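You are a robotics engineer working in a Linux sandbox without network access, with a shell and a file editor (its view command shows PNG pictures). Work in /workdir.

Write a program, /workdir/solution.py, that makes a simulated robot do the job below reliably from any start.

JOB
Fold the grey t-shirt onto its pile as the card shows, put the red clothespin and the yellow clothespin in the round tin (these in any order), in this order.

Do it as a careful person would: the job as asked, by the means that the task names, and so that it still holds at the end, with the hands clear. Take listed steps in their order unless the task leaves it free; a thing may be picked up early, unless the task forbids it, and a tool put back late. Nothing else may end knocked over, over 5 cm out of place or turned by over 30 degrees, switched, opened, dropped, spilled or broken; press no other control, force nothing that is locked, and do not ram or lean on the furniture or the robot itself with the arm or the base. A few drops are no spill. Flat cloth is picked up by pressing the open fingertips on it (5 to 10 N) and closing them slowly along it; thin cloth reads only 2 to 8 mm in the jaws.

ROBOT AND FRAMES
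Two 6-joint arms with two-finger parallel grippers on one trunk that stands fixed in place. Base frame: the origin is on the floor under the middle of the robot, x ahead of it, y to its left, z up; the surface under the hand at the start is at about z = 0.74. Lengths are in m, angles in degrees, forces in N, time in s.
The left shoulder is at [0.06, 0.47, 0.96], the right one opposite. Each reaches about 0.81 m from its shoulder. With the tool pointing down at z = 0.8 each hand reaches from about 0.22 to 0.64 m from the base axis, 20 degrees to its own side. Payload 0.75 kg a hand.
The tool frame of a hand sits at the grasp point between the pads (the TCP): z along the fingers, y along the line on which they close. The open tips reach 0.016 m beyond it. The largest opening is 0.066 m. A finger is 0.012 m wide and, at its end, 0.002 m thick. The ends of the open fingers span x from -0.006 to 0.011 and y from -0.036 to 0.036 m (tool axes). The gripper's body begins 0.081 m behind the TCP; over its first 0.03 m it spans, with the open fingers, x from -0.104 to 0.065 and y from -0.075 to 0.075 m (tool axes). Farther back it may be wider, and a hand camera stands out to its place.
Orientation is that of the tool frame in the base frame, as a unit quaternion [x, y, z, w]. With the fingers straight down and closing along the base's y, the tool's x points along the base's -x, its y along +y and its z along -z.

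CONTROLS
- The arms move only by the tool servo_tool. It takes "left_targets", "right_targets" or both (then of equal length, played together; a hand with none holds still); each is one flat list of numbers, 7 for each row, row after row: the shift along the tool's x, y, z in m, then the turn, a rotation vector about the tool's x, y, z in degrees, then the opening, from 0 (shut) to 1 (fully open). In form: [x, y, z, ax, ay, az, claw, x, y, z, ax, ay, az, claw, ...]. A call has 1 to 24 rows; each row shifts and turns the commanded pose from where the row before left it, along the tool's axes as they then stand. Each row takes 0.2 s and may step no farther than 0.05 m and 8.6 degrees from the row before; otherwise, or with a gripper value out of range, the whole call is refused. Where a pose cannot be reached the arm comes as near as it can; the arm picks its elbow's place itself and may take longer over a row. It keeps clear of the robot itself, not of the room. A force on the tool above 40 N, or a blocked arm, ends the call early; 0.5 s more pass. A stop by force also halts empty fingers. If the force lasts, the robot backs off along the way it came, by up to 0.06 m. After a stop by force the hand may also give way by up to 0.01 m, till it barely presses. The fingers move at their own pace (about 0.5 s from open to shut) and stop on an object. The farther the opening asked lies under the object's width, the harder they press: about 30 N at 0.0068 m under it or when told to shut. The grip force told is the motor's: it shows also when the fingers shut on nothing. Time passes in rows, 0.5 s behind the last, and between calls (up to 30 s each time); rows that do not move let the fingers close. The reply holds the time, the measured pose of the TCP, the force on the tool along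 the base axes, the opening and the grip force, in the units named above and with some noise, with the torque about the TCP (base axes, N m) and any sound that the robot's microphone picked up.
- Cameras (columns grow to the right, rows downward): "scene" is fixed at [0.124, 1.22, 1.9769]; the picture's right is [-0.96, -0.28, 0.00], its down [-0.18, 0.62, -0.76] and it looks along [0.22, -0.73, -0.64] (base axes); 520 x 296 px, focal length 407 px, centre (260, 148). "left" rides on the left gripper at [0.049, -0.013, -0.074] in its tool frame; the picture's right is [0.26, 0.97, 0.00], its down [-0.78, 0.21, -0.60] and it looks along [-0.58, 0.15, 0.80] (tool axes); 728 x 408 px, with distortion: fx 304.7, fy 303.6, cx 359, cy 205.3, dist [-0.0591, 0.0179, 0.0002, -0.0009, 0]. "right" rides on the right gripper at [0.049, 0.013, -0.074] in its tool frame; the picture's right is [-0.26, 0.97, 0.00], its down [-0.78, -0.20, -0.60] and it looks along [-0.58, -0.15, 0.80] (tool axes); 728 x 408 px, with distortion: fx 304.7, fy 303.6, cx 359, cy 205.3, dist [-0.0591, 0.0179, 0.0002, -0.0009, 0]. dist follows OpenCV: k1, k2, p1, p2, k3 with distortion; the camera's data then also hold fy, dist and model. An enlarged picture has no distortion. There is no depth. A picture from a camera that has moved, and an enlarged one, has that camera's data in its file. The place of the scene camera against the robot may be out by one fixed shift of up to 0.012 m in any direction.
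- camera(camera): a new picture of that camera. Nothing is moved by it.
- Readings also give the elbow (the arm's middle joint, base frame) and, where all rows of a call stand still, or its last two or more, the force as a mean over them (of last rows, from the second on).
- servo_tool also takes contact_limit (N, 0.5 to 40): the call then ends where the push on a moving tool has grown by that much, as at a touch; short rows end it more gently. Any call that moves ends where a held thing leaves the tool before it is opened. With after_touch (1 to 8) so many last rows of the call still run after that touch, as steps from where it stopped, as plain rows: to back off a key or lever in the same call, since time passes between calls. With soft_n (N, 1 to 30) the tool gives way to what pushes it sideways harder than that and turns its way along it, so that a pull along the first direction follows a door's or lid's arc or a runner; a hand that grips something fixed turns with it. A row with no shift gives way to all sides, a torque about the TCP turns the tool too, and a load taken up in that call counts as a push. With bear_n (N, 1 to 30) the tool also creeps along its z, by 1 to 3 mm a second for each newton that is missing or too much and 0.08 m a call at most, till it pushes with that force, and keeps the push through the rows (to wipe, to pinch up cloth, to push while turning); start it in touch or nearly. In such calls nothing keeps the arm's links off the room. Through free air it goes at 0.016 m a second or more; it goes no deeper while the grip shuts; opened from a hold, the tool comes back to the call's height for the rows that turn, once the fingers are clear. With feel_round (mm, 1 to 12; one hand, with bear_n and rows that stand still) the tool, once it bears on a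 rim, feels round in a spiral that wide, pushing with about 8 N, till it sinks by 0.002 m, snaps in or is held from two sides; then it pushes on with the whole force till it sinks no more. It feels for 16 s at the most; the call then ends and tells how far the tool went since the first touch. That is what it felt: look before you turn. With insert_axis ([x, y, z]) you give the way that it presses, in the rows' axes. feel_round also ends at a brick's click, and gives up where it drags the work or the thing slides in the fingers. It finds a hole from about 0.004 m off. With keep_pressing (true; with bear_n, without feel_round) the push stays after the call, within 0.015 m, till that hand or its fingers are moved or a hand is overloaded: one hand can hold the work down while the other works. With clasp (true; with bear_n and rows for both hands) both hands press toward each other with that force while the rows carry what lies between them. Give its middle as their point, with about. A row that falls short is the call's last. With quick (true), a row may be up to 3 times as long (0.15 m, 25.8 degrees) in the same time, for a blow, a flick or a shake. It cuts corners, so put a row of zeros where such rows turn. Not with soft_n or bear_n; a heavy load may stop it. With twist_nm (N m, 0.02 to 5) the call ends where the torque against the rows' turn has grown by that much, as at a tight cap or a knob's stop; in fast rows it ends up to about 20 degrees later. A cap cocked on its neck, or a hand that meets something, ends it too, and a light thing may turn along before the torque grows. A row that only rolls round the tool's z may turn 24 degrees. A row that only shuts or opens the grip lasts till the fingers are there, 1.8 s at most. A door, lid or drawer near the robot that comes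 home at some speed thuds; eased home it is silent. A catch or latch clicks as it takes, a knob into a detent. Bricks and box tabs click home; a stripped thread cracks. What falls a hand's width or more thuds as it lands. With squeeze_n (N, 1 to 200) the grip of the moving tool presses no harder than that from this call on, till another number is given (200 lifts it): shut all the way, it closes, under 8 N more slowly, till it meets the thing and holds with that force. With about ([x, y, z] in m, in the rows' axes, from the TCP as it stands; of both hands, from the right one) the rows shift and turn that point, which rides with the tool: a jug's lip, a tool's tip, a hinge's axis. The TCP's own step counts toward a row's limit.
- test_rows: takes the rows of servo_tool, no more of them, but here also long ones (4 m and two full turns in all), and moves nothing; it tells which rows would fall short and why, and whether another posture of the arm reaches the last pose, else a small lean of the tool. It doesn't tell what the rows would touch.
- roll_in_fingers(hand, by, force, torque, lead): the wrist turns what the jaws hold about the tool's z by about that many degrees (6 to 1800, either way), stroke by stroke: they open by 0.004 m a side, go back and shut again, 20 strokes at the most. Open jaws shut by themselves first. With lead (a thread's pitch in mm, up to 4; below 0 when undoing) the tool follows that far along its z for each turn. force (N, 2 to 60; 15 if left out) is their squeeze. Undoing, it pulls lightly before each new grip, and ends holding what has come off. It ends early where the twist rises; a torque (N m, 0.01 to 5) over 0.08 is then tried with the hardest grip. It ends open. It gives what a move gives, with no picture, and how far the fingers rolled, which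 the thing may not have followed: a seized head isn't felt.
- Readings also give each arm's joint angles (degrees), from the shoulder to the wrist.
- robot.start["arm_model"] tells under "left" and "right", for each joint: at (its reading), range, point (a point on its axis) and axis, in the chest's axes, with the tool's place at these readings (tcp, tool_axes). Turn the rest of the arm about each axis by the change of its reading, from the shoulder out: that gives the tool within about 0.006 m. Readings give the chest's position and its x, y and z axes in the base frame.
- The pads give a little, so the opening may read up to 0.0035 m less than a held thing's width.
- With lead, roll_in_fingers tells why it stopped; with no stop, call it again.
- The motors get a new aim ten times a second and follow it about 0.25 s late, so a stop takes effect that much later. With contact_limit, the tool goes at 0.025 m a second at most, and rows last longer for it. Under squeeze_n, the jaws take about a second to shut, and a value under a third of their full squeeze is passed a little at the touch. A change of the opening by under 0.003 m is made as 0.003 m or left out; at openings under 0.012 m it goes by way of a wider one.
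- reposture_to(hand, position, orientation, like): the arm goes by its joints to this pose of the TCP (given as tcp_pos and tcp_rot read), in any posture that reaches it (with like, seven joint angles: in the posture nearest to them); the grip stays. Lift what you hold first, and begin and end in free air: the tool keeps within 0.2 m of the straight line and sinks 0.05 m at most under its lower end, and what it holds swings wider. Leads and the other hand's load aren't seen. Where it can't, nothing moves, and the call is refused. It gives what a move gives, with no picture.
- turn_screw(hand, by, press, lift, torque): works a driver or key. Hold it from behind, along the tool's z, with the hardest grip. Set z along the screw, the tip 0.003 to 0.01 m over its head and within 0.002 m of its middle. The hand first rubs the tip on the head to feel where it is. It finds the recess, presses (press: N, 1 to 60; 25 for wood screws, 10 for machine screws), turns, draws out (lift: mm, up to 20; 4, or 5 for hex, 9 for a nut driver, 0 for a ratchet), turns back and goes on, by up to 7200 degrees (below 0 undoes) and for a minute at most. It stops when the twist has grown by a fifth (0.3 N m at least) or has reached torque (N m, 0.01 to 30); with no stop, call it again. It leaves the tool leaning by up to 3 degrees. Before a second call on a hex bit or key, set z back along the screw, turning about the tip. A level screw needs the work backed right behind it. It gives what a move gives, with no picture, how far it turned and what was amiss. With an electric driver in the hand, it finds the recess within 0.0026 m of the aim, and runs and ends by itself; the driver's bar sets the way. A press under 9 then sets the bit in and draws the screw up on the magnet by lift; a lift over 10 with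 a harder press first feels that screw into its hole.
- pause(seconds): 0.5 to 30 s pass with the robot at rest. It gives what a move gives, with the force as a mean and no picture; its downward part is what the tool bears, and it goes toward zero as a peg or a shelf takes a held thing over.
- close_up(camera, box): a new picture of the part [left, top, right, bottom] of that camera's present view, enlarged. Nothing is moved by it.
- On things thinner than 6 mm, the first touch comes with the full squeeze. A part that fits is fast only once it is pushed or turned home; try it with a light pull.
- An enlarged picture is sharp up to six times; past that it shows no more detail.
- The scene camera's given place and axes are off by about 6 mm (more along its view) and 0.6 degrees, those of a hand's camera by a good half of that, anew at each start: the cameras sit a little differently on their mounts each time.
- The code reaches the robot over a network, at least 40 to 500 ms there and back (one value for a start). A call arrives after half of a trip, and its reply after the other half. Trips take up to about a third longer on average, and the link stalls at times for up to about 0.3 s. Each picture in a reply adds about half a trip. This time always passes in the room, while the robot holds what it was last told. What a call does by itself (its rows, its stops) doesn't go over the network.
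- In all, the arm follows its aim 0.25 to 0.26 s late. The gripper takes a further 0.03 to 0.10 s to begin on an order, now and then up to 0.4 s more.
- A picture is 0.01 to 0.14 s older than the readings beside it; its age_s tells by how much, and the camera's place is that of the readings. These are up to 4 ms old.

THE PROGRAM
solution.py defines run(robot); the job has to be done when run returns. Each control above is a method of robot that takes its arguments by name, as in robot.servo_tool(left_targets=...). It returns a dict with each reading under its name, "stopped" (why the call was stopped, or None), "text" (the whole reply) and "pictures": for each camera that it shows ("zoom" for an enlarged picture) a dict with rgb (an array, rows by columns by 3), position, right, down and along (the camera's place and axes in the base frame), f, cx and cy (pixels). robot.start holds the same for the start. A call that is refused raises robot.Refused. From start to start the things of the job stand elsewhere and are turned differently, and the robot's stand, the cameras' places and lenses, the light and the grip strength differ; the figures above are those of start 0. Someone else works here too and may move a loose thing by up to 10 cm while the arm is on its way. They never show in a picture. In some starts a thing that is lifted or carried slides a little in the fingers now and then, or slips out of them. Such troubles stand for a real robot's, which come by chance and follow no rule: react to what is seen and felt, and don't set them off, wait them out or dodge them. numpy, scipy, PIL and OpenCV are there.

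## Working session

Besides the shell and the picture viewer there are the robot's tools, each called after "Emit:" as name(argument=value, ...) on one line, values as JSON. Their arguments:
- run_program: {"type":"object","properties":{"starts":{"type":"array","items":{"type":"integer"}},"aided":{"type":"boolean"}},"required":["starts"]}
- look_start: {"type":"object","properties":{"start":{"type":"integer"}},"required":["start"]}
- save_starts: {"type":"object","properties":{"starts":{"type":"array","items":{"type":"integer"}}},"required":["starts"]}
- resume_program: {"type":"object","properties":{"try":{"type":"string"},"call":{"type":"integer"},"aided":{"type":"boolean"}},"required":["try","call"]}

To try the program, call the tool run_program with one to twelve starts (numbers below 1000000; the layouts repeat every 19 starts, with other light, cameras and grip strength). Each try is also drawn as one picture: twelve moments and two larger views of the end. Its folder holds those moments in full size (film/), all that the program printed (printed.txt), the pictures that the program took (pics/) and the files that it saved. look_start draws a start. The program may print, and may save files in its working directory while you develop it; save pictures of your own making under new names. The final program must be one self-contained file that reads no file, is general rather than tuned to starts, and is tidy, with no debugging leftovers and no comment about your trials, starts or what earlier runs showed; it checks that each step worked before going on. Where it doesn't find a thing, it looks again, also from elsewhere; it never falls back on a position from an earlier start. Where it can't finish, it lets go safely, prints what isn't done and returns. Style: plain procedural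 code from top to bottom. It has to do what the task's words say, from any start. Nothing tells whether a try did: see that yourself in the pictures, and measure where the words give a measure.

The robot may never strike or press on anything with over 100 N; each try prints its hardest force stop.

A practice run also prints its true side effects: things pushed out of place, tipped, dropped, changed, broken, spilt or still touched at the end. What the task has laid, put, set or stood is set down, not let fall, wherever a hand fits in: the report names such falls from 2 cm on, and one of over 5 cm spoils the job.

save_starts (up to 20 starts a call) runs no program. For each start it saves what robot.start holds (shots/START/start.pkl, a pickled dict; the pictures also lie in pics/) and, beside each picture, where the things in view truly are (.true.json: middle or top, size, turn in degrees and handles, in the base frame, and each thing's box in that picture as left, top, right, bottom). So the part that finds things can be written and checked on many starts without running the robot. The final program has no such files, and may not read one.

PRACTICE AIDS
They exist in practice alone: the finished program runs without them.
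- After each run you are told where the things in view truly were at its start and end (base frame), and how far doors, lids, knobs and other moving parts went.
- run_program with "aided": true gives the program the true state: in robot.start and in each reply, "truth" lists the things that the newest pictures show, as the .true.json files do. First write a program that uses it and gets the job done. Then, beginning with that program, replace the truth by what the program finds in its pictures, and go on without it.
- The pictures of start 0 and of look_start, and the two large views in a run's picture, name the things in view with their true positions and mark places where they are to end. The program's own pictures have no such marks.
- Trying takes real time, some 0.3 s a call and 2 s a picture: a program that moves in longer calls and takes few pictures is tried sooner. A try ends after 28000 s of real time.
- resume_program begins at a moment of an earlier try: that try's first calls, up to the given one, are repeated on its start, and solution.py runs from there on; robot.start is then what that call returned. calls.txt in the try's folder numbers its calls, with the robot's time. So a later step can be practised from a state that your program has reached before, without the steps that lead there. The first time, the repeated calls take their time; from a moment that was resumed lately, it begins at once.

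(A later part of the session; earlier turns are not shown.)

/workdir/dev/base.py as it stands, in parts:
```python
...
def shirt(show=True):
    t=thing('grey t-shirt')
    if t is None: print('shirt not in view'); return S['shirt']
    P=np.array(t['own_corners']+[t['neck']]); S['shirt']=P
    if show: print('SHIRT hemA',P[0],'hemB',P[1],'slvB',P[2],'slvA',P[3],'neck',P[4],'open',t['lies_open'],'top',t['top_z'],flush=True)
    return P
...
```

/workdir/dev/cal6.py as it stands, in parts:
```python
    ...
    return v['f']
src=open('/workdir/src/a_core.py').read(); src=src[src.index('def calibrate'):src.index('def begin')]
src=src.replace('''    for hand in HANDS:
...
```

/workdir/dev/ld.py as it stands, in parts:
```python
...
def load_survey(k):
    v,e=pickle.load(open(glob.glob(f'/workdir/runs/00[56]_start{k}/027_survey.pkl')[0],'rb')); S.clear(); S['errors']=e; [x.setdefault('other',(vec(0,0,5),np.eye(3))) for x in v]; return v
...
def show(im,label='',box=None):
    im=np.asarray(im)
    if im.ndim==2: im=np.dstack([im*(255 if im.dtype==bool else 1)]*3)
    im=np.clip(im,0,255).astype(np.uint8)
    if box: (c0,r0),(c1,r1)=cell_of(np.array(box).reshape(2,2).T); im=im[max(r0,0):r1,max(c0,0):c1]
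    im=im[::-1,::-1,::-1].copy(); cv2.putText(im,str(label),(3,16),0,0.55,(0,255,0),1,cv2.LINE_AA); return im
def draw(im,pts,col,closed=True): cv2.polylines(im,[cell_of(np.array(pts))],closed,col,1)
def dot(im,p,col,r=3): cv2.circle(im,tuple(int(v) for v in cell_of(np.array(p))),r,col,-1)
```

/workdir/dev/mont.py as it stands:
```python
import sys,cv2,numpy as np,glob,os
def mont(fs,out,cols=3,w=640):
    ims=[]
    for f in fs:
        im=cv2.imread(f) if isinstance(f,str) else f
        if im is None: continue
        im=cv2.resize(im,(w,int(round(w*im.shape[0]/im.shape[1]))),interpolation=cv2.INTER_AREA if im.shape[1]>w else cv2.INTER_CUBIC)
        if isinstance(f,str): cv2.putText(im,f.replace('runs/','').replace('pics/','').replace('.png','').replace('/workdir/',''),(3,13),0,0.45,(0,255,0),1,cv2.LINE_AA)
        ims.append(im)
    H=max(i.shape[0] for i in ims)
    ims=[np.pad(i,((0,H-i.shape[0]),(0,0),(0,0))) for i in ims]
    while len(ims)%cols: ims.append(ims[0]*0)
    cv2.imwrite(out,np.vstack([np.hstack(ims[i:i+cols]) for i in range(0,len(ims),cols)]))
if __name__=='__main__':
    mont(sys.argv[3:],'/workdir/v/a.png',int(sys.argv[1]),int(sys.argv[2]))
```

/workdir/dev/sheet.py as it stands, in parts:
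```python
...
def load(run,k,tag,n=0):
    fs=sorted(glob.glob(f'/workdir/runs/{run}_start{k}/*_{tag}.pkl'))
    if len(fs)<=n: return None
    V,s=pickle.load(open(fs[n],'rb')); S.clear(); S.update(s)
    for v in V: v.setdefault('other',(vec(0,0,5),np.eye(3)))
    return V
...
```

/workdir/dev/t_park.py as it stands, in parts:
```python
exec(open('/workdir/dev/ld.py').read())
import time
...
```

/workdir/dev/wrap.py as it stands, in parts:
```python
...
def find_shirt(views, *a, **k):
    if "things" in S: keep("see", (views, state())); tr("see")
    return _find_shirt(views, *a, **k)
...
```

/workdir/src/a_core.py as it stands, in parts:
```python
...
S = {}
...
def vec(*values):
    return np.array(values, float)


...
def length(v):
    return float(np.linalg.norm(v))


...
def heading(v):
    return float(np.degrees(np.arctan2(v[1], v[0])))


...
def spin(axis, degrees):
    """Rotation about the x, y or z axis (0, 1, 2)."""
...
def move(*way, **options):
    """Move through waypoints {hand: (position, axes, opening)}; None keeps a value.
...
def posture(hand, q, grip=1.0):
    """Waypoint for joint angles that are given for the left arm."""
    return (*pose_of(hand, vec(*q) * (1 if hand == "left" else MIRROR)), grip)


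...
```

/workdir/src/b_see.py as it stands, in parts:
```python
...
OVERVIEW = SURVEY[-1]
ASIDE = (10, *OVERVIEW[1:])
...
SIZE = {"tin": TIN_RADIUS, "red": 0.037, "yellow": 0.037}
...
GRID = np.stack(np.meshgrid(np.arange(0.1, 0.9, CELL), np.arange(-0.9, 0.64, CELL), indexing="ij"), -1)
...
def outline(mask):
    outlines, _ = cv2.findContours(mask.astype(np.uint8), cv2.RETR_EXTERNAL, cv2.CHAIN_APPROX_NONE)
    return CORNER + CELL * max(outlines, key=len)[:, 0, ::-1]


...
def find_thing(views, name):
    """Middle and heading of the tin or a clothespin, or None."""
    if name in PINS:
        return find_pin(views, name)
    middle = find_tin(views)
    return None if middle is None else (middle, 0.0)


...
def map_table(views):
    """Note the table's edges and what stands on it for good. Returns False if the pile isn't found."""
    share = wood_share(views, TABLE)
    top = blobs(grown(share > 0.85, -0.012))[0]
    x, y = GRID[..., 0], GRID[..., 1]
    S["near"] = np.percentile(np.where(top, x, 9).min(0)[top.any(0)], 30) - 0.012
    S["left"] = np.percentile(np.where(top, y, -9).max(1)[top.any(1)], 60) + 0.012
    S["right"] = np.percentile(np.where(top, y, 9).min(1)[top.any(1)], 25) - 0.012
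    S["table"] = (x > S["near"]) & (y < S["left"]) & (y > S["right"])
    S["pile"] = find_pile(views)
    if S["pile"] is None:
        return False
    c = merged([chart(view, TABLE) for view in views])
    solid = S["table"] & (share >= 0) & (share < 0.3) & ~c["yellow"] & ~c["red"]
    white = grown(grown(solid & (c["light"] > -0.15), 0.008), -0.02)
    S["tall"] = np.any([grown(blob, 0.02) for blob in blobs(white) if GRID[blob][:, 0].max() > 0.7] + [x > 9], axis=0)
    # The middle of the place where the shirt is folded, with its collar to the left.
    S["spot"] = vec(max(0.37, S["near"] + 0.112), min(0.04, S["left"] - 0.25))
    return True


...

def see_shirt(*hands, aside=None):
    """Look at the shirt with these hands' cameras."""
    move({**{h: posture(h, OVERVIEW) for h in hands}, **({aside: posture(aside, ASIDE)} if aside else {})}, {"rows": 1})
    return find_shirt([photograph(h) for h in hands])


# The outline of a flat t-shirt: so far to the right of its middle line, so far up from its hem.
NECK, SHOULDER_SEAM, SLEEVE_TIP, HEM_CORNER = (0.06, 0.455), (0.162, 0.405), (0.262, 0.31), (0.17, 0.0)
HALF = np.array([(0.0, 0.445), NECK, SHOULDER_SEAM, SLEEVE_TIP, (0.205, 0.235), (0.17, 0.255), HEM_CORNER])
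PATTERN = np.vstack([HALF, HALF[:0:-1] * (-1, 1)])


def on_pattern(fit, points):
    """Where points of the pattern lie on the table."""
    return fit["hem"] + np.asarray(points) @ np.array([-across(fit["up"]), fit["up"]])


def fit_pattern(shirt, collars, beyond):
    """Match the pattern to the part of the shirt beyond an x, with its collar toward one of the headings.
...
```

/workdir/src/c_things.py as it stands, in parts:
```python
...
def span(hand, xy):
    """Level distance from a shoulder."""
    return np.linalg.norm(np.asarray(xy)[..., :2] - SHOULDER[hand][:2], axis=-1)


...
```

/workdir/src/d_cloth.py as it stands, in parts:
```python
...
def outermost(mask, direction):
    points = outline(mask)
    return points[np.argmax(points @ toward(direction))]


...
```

View /workdir/v/a.png

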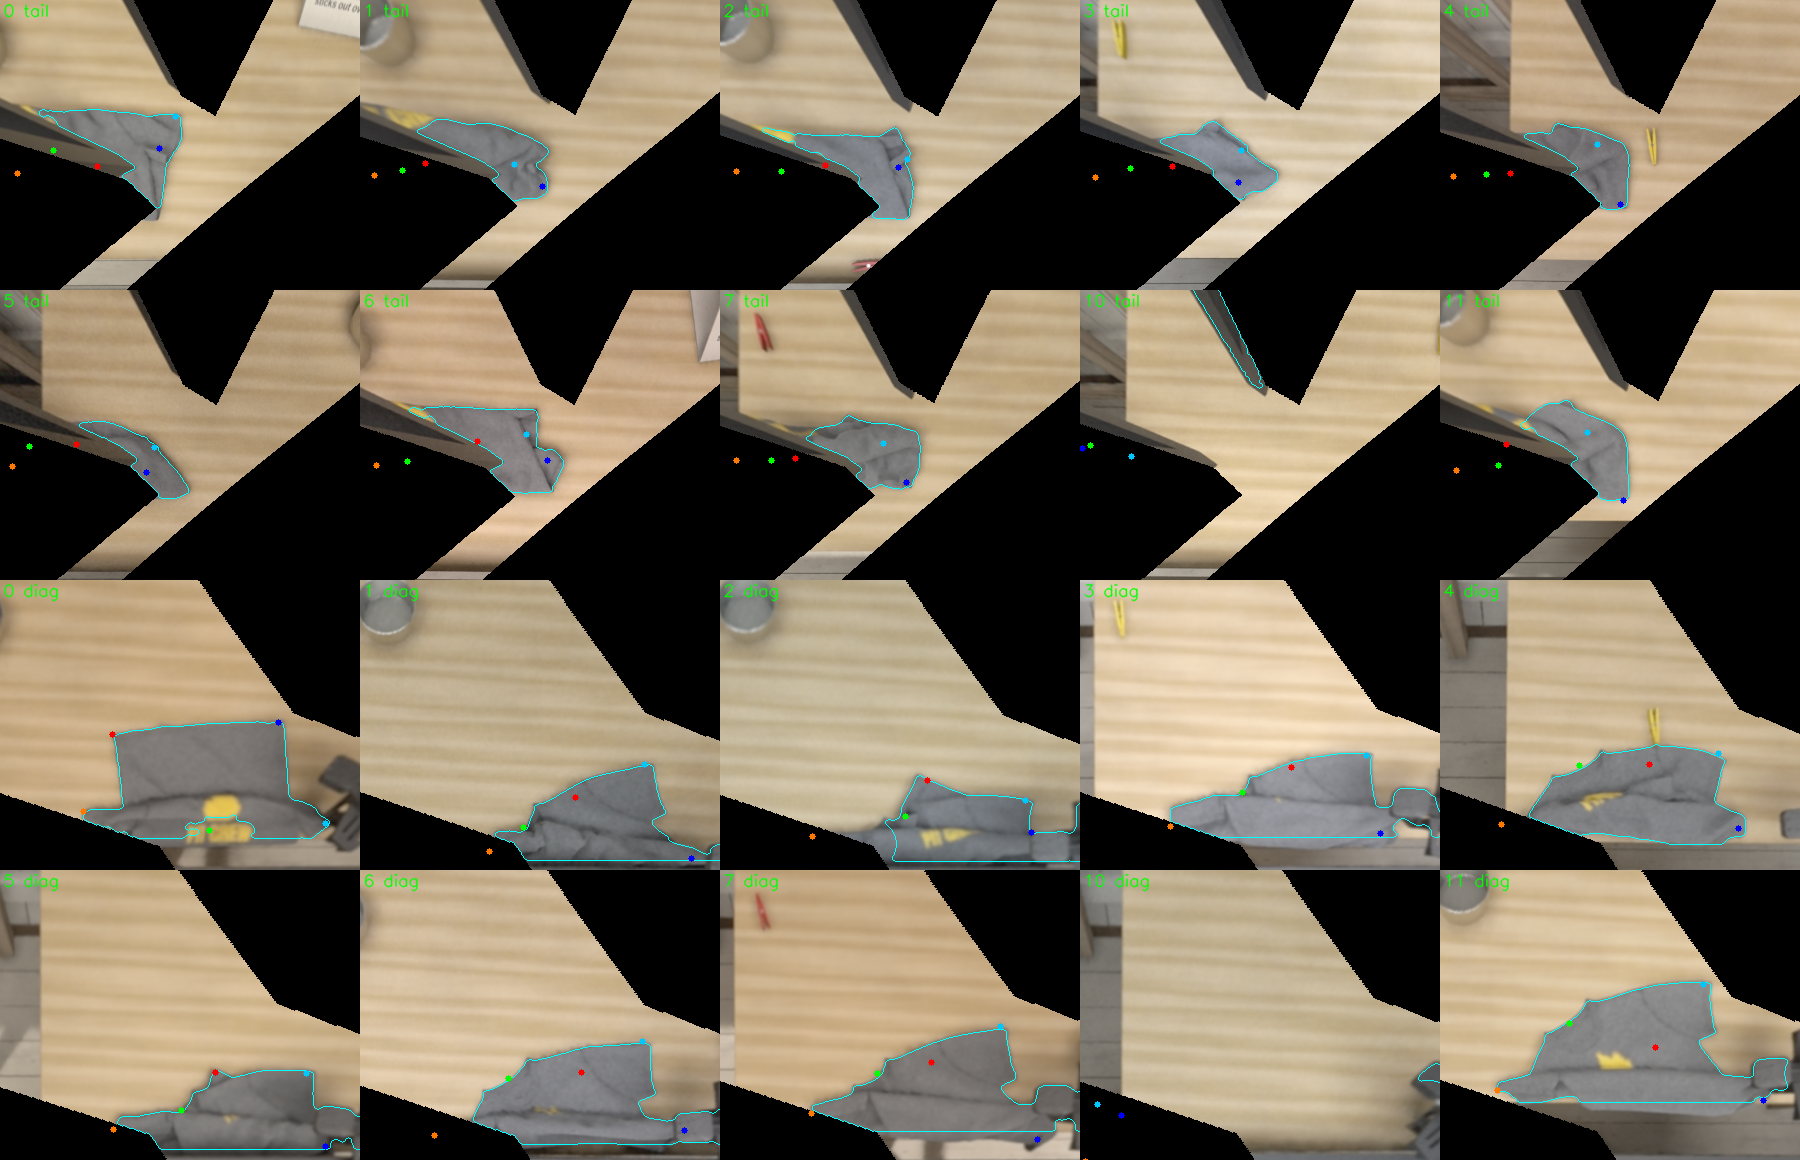

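```bash
cd /workdir; ls shots/0 shots/0/pics 2>/dev/null | head -20; python - <<'E'
import json,glob
for k in range(19):
    fs=glob.glob(f'/workdir/shots/{k}/**/*scene*.true.json',recursive=True)
    if not fs: continue
    d=json.load(open(fs[0])); d=d if isinstance(d,list) else d.get('things',d)
    if k==0: print([t['name'] for t in d]); 
    for t in d:
        if 'card' in t['name'] or 'FOLD' in t['name']: print(k,{a:b for a,b in t.items() if a!='box'})
E
cat dev/fake2.py dev/fk3.py dev/fake.py dev/ld.py dev/build.sh
```

```text
shots/0:
pics
start.pkl

shots/0/pics:
000_left.json
000_left.png
000_left.true.json
000_right.json
000_right.png
000_right.true.json
000_scene.json
000_scene.png
000_scene.true.json
['grey t-shirt', 'red clothespin', 'tin', 'yellow clothespin', 'round tin']
"""dry run with real survey data and scripted perception"""
import sys; sys.path.insert(0,'/workdir/dev')
from fake import *
import glob
k=int(sys.argv[1]); d=f'/tmp/fake_start{k}'; os.makedirs(d,exist_ok=True); os.chdir(d)
if os.path.exists('notes.txt'): os.remove('notes.txt')
V,E=pickle.load(open(glob.glob(f'/workdir/runs/00[56]_start{k%19}/027_survey.pkl')[0],'rb'))
S=sol.S
for x in V: x.setdefault('other',(np.array([0,0,5.]),np.eye(3)))
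def survey():
    for q in sol.SURVEY: sol.views_from(q)
    S['errors']=E; sol.map_table(V); S['things']={n:sol.find_thing(V[4:],n) for n in sol.SIZE}; S['heap']=sol.find_shirt(V[-2:])['mask']
    S['errors']={h:np.zeros(12) for h in E}; return []
sol.survey=survey
sol.find_thing0=sol.find_thing
def ft(views,n): return sol.find_thing0(views,n) if len(views)>4 else S['things'][n]
sol.find_thing=ft
sol.opening=lambda h:0.01
sol.keep=lambda *a:None
exec(open(sys.argv[2]).read())
f=Fake(k); sol.run(f); report(f); print(open('notes.txt').read() if len(sys.argv)>3 else ''.join(l for l in open('notes.txt') if not l.startswith('#') or 'Trace' in l))
step=[0]
def shirt_of(mask,pr=False):
    return {'mask':mask,'print':mask if pr else mask&False,'chart':{'seen':np.ones_like(mask)}}
def pat(collar,hem,x0): return sol.patch(sol.on_pattern({'hem':np.array(hem),'up':sol.toward(collar)},sol.PATTERN))&(sol.GRID[...,0]>x0)
def see_shirt(*hands,aside=None):
    sol.move({**{h: sol.posture(h, sol.OVERVIEW) for h in hands}, **({aside: sol.posture(aside, sol.ASIDE)} if aside else {})}, {"rows": 1})
    e=sol.near_end(); m=min(.04,S['left']-.285); xc,yc=S['spot']; P=lambda *p:sol.patch(np.array(p))
    if aside: return shirt_of(P((.33,.08),(.5,-.2),(.55,0)))
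    seq=[lambda:shirt_of(S['heap']),lambda:shirt_of(P((.4,.01),(.5,-.3),(.35,-.3))),
         lambda:shirt_of(pat(-45,(e-.19,m+.17),e)),lambda:shirt_of(pat(180,(e+.24,m),e)),lambda:shirt_of(pat(45,(e-.19,m-.17),e)),
         lambda:shirt_of(pat(100,(e+.15,yc-.18),e),True),lambda:shirt_of(pat(90,(xc,yc-.228),xc-.104)),
         lambda:shirt_of(pat(90,(xc,yc-.228),xc-.104)&(sol.GRID[...,0]<xc+.104)),lambda:shirt_of(P((xc-.1,-.2),(xc+.1,-.2),(xc+.1,yc),(xc-.1,yc))),
         lambda:shirt_of(P((xc-.1,yc-.23),(xc+.1,yc-.23),(xc+.1,yc),(xc-.1,yc)))]
    step[0]+=1; return seq[step[0]-1]()
sol.see_shirt=see_shirt
sol.snap=lambda *a:None
sol.opening=lambda h:min(f.op[h],0.066) if f.op[h]>0 else 0.008
sol.is_in_tin=lambda p:True
"""dry run of solution.py with a kinematic stand-in robot (catches crashes and refused rows)"""
import sys,os,pickle,json,numpy as np
sys.path.insert(0,'/workdir'); sys.path.insert(0,'/workdir/dev')
from scipy.spatial.transform import Rotation as Rot
import solution as sol
class Fake:
    class Refused(Exception): pass
    def __init__(s,k):
        s.start=pickle.load(open(f'/workdir/shots/{k%19}/start.pkl','rb')); s.start['truth']=json.load(open(f'/workdir/shots/{k%19}/pics/000_scene.true.json'))['things']
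        s.pose={h:[np.array(s.start[h+'_tcp_pos']),Rot.from_quat(s.start[h+'_tcp_rot']).as_matrix()] for h in ('left','right')}; s.t=0; s.op={'left':.066,'right':.066}; s.trace=[]
    def rep(s):
        r=dict(s.start); r['t']=round(s.t,1); r['pictures']=dict(r['pictures'],zoom=r['pictures']['scene']); r['stopped']=None; r['text']=''
        for h,(p,R) in s.pose.items():
            r[h+'_tcp_pos']=list(p); r[h+'_tcp_rot']=list(Rot.from_matrix(R).as_quat()); r[h+'_opening']=max(0.003,s.op[h])
            q=sol.joints_for(h,p,R)
            if q is not None: r[h+'_joint angles']=list(np.insert(q*(sol.MIRROR if h=='left' else 1),2,0))
        return r
    def servo_tool(s,**k):
        tr={}
        for h in s.pose:
            if h+'_targets' in k:
                rows=np.array(k[h+'_targets']).reshape(-1,7); assert 1<=len(rows)<=24; m=3 if k.get('quick') else 1; bad=0; tr[h]=[]
                for r in rows:
                    assert np.linalg.norm(r[:3])<=0.05*m and (np.linalg.norm(r[3:6])<=8.6*m or np.linalg.norm(r[3:5])<1e-6) and 0<=r[6]<=1,r
                    p,R=s.pose[h]; s.pose[h]=[p+R@r[:3],R@Rot.from_rotvec(r[3:6],degrees=True).as_matrix()]; s.op[h]=r[6]*0.066
                    q=sol.joints_for(h,*s.pose[h]); tr[h].append((*s.pose[h],q))
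                    if q is None or q[1]>70 or q[4]>126 or abs(q[5])>175: bad+=1; last=s.pose[h][0],q
                if bad: print('!!! unreachable rows',h,bad,last)
        for i in range(len(rows)):
            P={h:(tr[h][i] if h in tr else (*s.pose[h],sol.joints_for(h,*s.pose[h]))) for h in s.pose}
            s.trace.append(P)
        s.t+=0.2*len(rows)+0.8; return s.rep()
    def __getattr__(s,n): return lambda **k: s.rep()
def report(f):
    def pts(h,P): 
        e,w,p,R=sol.chain(h,P[h][2]); return np.array([p,p-0.1*R[:,2],w,(w+e)/2,e])
    d=[np.linalg.norm(pts('left',P)[:,None]-pts('right',P),axis=2).min() for P in f.trace if P['left'][2] is not None and P['right'][2] is not None]
    jump=max(np.abs(a[h][2]-b[h][2]).max() for a,b in zip(f.trace,f.trace[1:]) for h in a if a[h][2] is not None and b[h][2] is not None)
    print('sim time',f.t,'rows',len(f.trace),'least gap',round(min(d),3),'at row',np.argmin(d),'largest joint step',round(jump,1))
if __name__=='__main__':
    k=int(sys.argv[1]); d=f'/tmp/fake_start{k}'; os.makedirs(d,exist_ok=True); os.chdir(d)
    if os.path.exists('notes.txt'): os.remove('notes.txt')
    sol.calibrate=lambda v:0
    f=Fake(k); sol.run(f); report(f)
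import sys,glob,pickle,json,os; sys.path.insert(0,'/workdir/dev')
import numpy as np, cv2
from mont import mont
np.set_printoptions(precision=3,suppress=True,linewidth=200)
for f in sorted(glob.glob('/workdir/src/[a-y]_*.py')): exec(compile(open(f).read(),f,'exec'))
def load_survey(k):
    v,e=pickle.load(open(glob.glob(f'/workdir/runs/00[56]_start{k}/027_survey.pkl')[0],'rb')); S.clear(); S['errors']=e; [x.setdefault('other',(vec(0,0,5),np.eye(3))) for x in v]; return v
def truth(k): return json.load(open(f'/workdir/shots/{k%19}/pics/000_scene.true.json'))['things']
def th(k,name): return next((t for t in truth(k) if t['name']==name),None)
def show(im,label='',box=None):
    im=np.asarray(im)
    if im.ndim==2: im=np.dstack([im*(255 if im.dtype==bool else 1)]*3)
    im=np.clip(im,0,255).astype(np.uint8)
    if box: (c0,r0),(c1,r1)=cell_of(np.array(box).reshape(2,2).T); im=im[max(r0,0):r1,max(c0,0):c1]
    im=im[::-1,::-1,::-1].copy(); cv2.putText(im,str(label),(3,16),0,0.55,(0,255,0),1,cv2.LINE_AA); return im
def draw(im,pts,col,closed=True): cv2.polylines(im,[cell_of(np.array(pts))],closed,col,1)
def dot(im,p,col,r=3): cv2.circle(im,tuple(int(v) for v in cell_of(np.array(p))),r,col,-1)
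#!/bin/bash
# build.sh parts... -> solution.py
cd /workdir; : > solution.py; for f in "$@"; do cat $f >> solution.py; printf '\n\n' >> solution.py; done; python3 -m py_compile solution.py
```

```bash
cd /workdir; python - <<'E'
exec(open('/workdir/dev/ld.py').read())
ims=[]
for k in range(19):
    V=load_survey(k); map_table(V); S['things']={n:find_thing(V[4:],n) for n in SIZE}; heap=find_shirt(V[-4:])
    T=GRID[S['tall']&(GRID[...,1]<0.1)]
    near=T[np.argmin(np.linalg.norm(T-(0.5,0),axis=1))] if len(T) else None
    lobe=outermost(heap['mask'],85)
    print(k,'near %.2f left %.2f'%(S['near'],S['left']),'card near pt',near,'card max y %.2f'%T[T[:,0]<0.78][:,1].max(),'pile',S['pile']['middle'],'maxy %.2f'%GRID[S['pile']['mask']][:,1].max(),'collar %.0f'%heading(S['pile']['collar']),'lobe',lobe,'spanL %.2f R %.2f'%(span('left',lobe),span('right',lobe)))
E
```

```text
0 near 0.23 left 0.55 card near pt [ 0.7   -0.222] card max y -0.22 pile [ 0.414 -0.483] maxy -0.38 collar -3 lobe [0.564 0.108] spanL 0.62 R 0.77
1 near 0.19 left 0.40 card near pt [ 0.678 -0.394] card max y -0.38 pile [ 0.405 -0.664] maxy -0.54 collar 12 lobe [ 0.512 -0.118] spanL 0.74 R 0.57
2 near 0.19 left 0.40 card near pt [ 0.702 -0.376] card max y -0.37 pile [ 0.465 -0.679] maxy -0.55 collar 23 lobe [ 0.542 -0.138] spanL 0.78 R 0.59
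3 near 0.23 left 0.35 card near pt [ 0.666 -0.504] card max y -0.50 pile [ 0.433 -0.612] maxy -0.48 collar 24 lobe [ 0.598 -0.202] spanL 0.86 R 0.60
4 near 0.22 left 0.25 card near pt [ 0.712 -0.514] card max y -0.51 pile [ 0.393 -0.713] maxy -0.60 collar 5 lobe [ 0.542 -0.186] spanL 0.81 R 0.56
5 near 0.19 left 0.30 card near pt [ 0.674 -0.514] card max y -0.51 pile [ 0.435 -0.623] maxy -0.51 collar -9 lobe [ 0.348 -0.204] spanL 0.73 R 0.39
6 near 0.20 left 0.49 card near pt [ 0.618 -0.294] card max y -0.27 pile [ 0.411 -0.46 ] maxy -0.35 collar 4 lobe [ 0.452 -0.06 ] spanL 0.66 R 0.57
7 near 0.23 left 0.35 card near pt [ 0.72  -0.368] card max y -0.37 pile [ 0.442 -0.606] maxy -0.49 collar 6 lobe [ 0.524 -0.082] spanL 0.72 R 0.60
8 near 0.20 left 0.39 card near pt [ 0.578 -0.37 ] card max y -0.34 pile [ 0.391 -0.558] maxy -0.45 collar 0 lobe [ 0.414 -0.08 ] spanL 0.65 R 0.53
9 near 0.23 left 0.45 card near pt [ 0.702 -0.374] card max y -0.36 pile [ 0.494 -0.53 ] maxy -0.40 collar -17 lobe [ 0.498 -0.018] spanL 0.66 R 0.63
10 near 0.19 left 0.29 card near pt [ 0.678 -0.47 ] card max y -0.46 pile [ 0.429 -0.719] maxy -0.59 collar 29 lobe [ 0.47  -0.218] spanL 0.80 R 0.48
11 near 0.28 left 0.40 card near pt [ 0.694 -0.464] card max y -0.44 pile [ 0.491 -0.515] maxy -0.39 collar 16 lobe [ 0.606 -0.124] spanL 0.81 R 0.65
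12 near 0.19 left 0.50 card near pt [ 0.69  -0.324] card max y -0.32 pile [ 0.404 -0.511] maxy -0.39 collar 16 lobe [0.556 0.008] spanL 0.68 R 0.69
13 near 0.23 left 0.45 card near pt [ 0.688 -0.382] card max y -0.37 pile [ 0.48  -0.557] maxy -0.44 collar -9 lobe [ 0.51  -0.094] spanL 0.72 R 0.59
14 near 0.27 left 0.40 card near pt [ 0.706 -0.418] card max y -0.41 pile [ 0.452 -0.573] maxy -0.46 collar 5 lobe [ 0.468 -0.092] spanL 0.69 R 0.56
15 near 0.19 left 0.50 card near pt [ 0.612 -0.26 ] card max y -0.24 pile [ 0.393 -0.565] maxy -0.45 collar -6 lobe [ 0.43 -0.01] spanL 0.61 R 0.59
16 near 0.23 left 0.45 card near pt [ 0.754 -0.32 ] card max y -0.32 pile [ 0.54  -0.469] maxy -0.36 collar -0 lobe [0.494 0.016] spanL 0.63 R 0.65
17 near 0.22 left 0.35 card near pt [ 0.672 -0.494] card max y -0.46 pile [ 0.462 -0.625] maxy -0.52 collar -4 lobe [ 0.514 -0.096] spanL 0.73 R 0.59
18 near 0.21 left 0.50 card near pt [ 0.618 -0.344] card max y -0.33 pile [ 0.412 -0.574] maxy -0.45 collar -16 lobe [0.464 0.002] spanL 0.62 R 0.62
```

```bash
cd /workdir; python - <<'E'
import re
p='src/b_see.py'; s=open(p).read()
old=s[s.index("# The outline of a flat t-shirt"):s.index("def on_pattern")]
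new='''# The outline of a flat t-shirt: so far to the right of its middle line, so far up from its hem.
SLEEVE_TIP, HEM_CORNER = (0.272, 0.36), (0.173, 0.0)
TOP_EDGE = [(0.0, 0.457), (0.035, 0.462), (0.057, 0.475), (0.16, 0.431), SLEEVE_TIP, (0.212, 0.27)]
HALF = np.array([*TOP_EDGE, (0.174, 0.282), HEM_CORNER])
PATTERN = np.vstack([HALF, HALF[:0:-1] * (-1, 1)])


'''
s=s.replace(old,new)
s=s.replace('''def survey():''','''def fit_part(shirt, fit, corners):
    """Refine a match for the part of the pattern's outline that runs through these corners."""
    points = np.vstack([np.linspace(a, b, int(length(vec(*b) - a) / 0.005)) for a, b in zip(corners, corners[1:])])
    edge, fit = cKDTree(outline(shirt["mask"])), dict(fit)
    for _ in range(80):
        placed = on_pattern(fit, points)
        misses, nearest = edge.query(placed)
        weight = 1 / (0.004 + misses)
        a, b = (np.average(p, 0, weight) for p in (placed, edge.data[nearest]))
        H = (weight[:, None] * (placed - a)).T @ (edge.data[nearest] - b)
        R = spin(2, heading((H[0, 0] + H[1, 1], H[0, 1] - H[1, 0])))[:2, :2]
        fit.update(hem=b + R @ (fit["hem"] - a), up=R @ fit["up"], gap=np.percentile(misses, 90))
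    return fit


def survey():''')
s=s.replace('''    # The middle of the place where the shirt is folded, with its collar to the left.
    S["spot"] = vec(max(0.37, S["near"] + 0.112), min(0.04, S["left"] - 0.25))
''','''    # The shirt is laid out with the middle of its near edge here and its collar to the left.
    S["spot"] = vec(max(0.285, S["near"] + 0.027), min(0.06, S["left"] - 0.275))
''')
s=s.replace('''def see_shirt(*hands, aside=None):
    """Look at the shirt with these hands' cameras."""
    move({**{h: posture(h, OVERVIEW) for h in hands}, **({aside: posture(aside, ASIDE)} if aside else {})}, {"rows": 1})
''','''def see_shirt(*hands):
    """Look at the shirt with these hands' cameras."""
    move({h: posture(h, OVERVIEW) for h in hands}, {"rows": 1})
''')
open(p,'w').write(s)
p='src/a_core.py'; s=open(p).read()
s=s.replace("from scipy.spatial.transform import Rotation","from scipy.spatial import cKDTree\nfrom scipy.spatial.transform import Rotation")
open(p,'w').write(s)
E
cat > dev/t_fit2.py <<'E'
import sys; sys.path.insert(0,'/workdir/dev')
from sheet import *
ims=[]
for a in sys.argv[1:]:
    r,k,n,way=a.split(':'); way=int(way); V=load(r,k,'see',int(n)); sh=find_shirt(V)
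    c=sh['chart']; im=np.ascontiguousarray(255*(c['rgb']/255)**(1/1.6)*c['seen'][...,None])
    f=fit_pattern(sh,range(way-20,way+21,2),0.37); draw(im,on_pattern(f,PATTERN),(255,0,0)); sg=1 if way>0 else -1
    out=[a,round(heading(f['up'])),'gap %.4f edge %.2f'%(f['gap'],f['edge'])]
    parts=[np.array(TOP_EDGE)*(sg,1)]+([[(0.05,0),HEM_CORNER,(0.173,0.14)]] if way>80 else [])
    for part,pt in zip(parts,[(sg*0.104,0.433),(0.104,0.018)]):
        g=fit_part(sh,f,part); draw(im,on_pattern(g,part),(0,255,0),False); dot(im,on_pattern(g,pt),(0,0,255),2); out+=['|',round(heading(g['up'])),'%.4f'%g['gap'],on_pattern(g,pt)-on_pattern(f,pt)]
    print(*out); ims.append(show(im,a,(.17,.72,-.3,.36)))
mont(ims,'/workdir/v/a.png',4,460)
E
python dev/t_fit2.py 009:5:{6,7,8,9,10,11}:94 009:18:{9,10,11,12}:94 009:10:{10,11}:94 009:17:3:-45 009:2:3:-45 009:18:5:45 009:14:5:45
```

```text
009:5:6:94 96 gap 0.0123 edge 0.78 | 105 0.0038 [-0.015 -0.023] | 84 0.0024 [-0.012  0.014]
009:5:7:94 96 gap 0.0040 edge 0.85 | 98 0.0036 [-0.001 -0.003] | 91 0.0021 [-0.003 -0.001]
009:5:8:94 96 gap 0.0030 edge 0.87 | 98 0.0080 [-0.006 -0.004] | 96 0.0021 [ 0.001 -0.001]
009:5:9:94 100 gap 0.0063 edge 0.83 | 92 0.0048 [ 0.009 -0.004] | 99 0.0021 [0.005 0.003]
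009:5:10:94 100 gap 0.0055 edge 0.75 | 98 0.0058 [-0.006 -0.005] | 97 0.0018 [0.001 0.002]
009:5:11:94 108 gap 0.0106 edge 0.78 | 102 0.0045 [-0.003 -0.012] | 118 0.0041 [0.019 0.009]
009:18:9:94 80 gap 0.0119 edge 0.80 | 82 0.0075 [-0.002 -0.004] | 63 0.0137 [-0.031  0.024]
009:18:10:94 90 gap 0.0025 edge 0.74 | 91 0.0036 [-0.005  0.001] | 87 0.0035 [-0.003  0.006]
009:18:11:94 100 gap 0.0042 edge 0.83 | 102 0.0053 [-0.005 -0.005] | 93 0.0073 [-0.012 -0.002]
009:18:12:94 104 gap 0.0113 edge 0.72 | 100 0.0164 [-0.014  0.004] | 95 0.0021 [-0.006 -0.004]
009:10:10:94 106 gap 0.0070 edge 0.79 | 103 0.0071 [-0.002 -0.004] | 107 0.0046 [-0.001  0.004]
009:10:11:94 100 gap 0.0053 edge 0.74 | 99 0.0079 [-0.001 -0.006] | 99 0.0024 [0.003 0.007]
009:17:3:-45 -43 gap 0.0029 edge 0.68 | -42 0.0040 [0.004 0.004]
009:2:3:-45 -43 gap 0.0039 edge 0.62 | -42 0.0055 [-0.001 -0.001]
009:18:5:45 47 gap 0.0044 edge 0.59 | 46 0.0041 [ 0.004 -0.003]
009:14:5:45 59 gap 0.0105 edge 0.48 | 62 0.0117 [ 0.005 -0.01 ]
```

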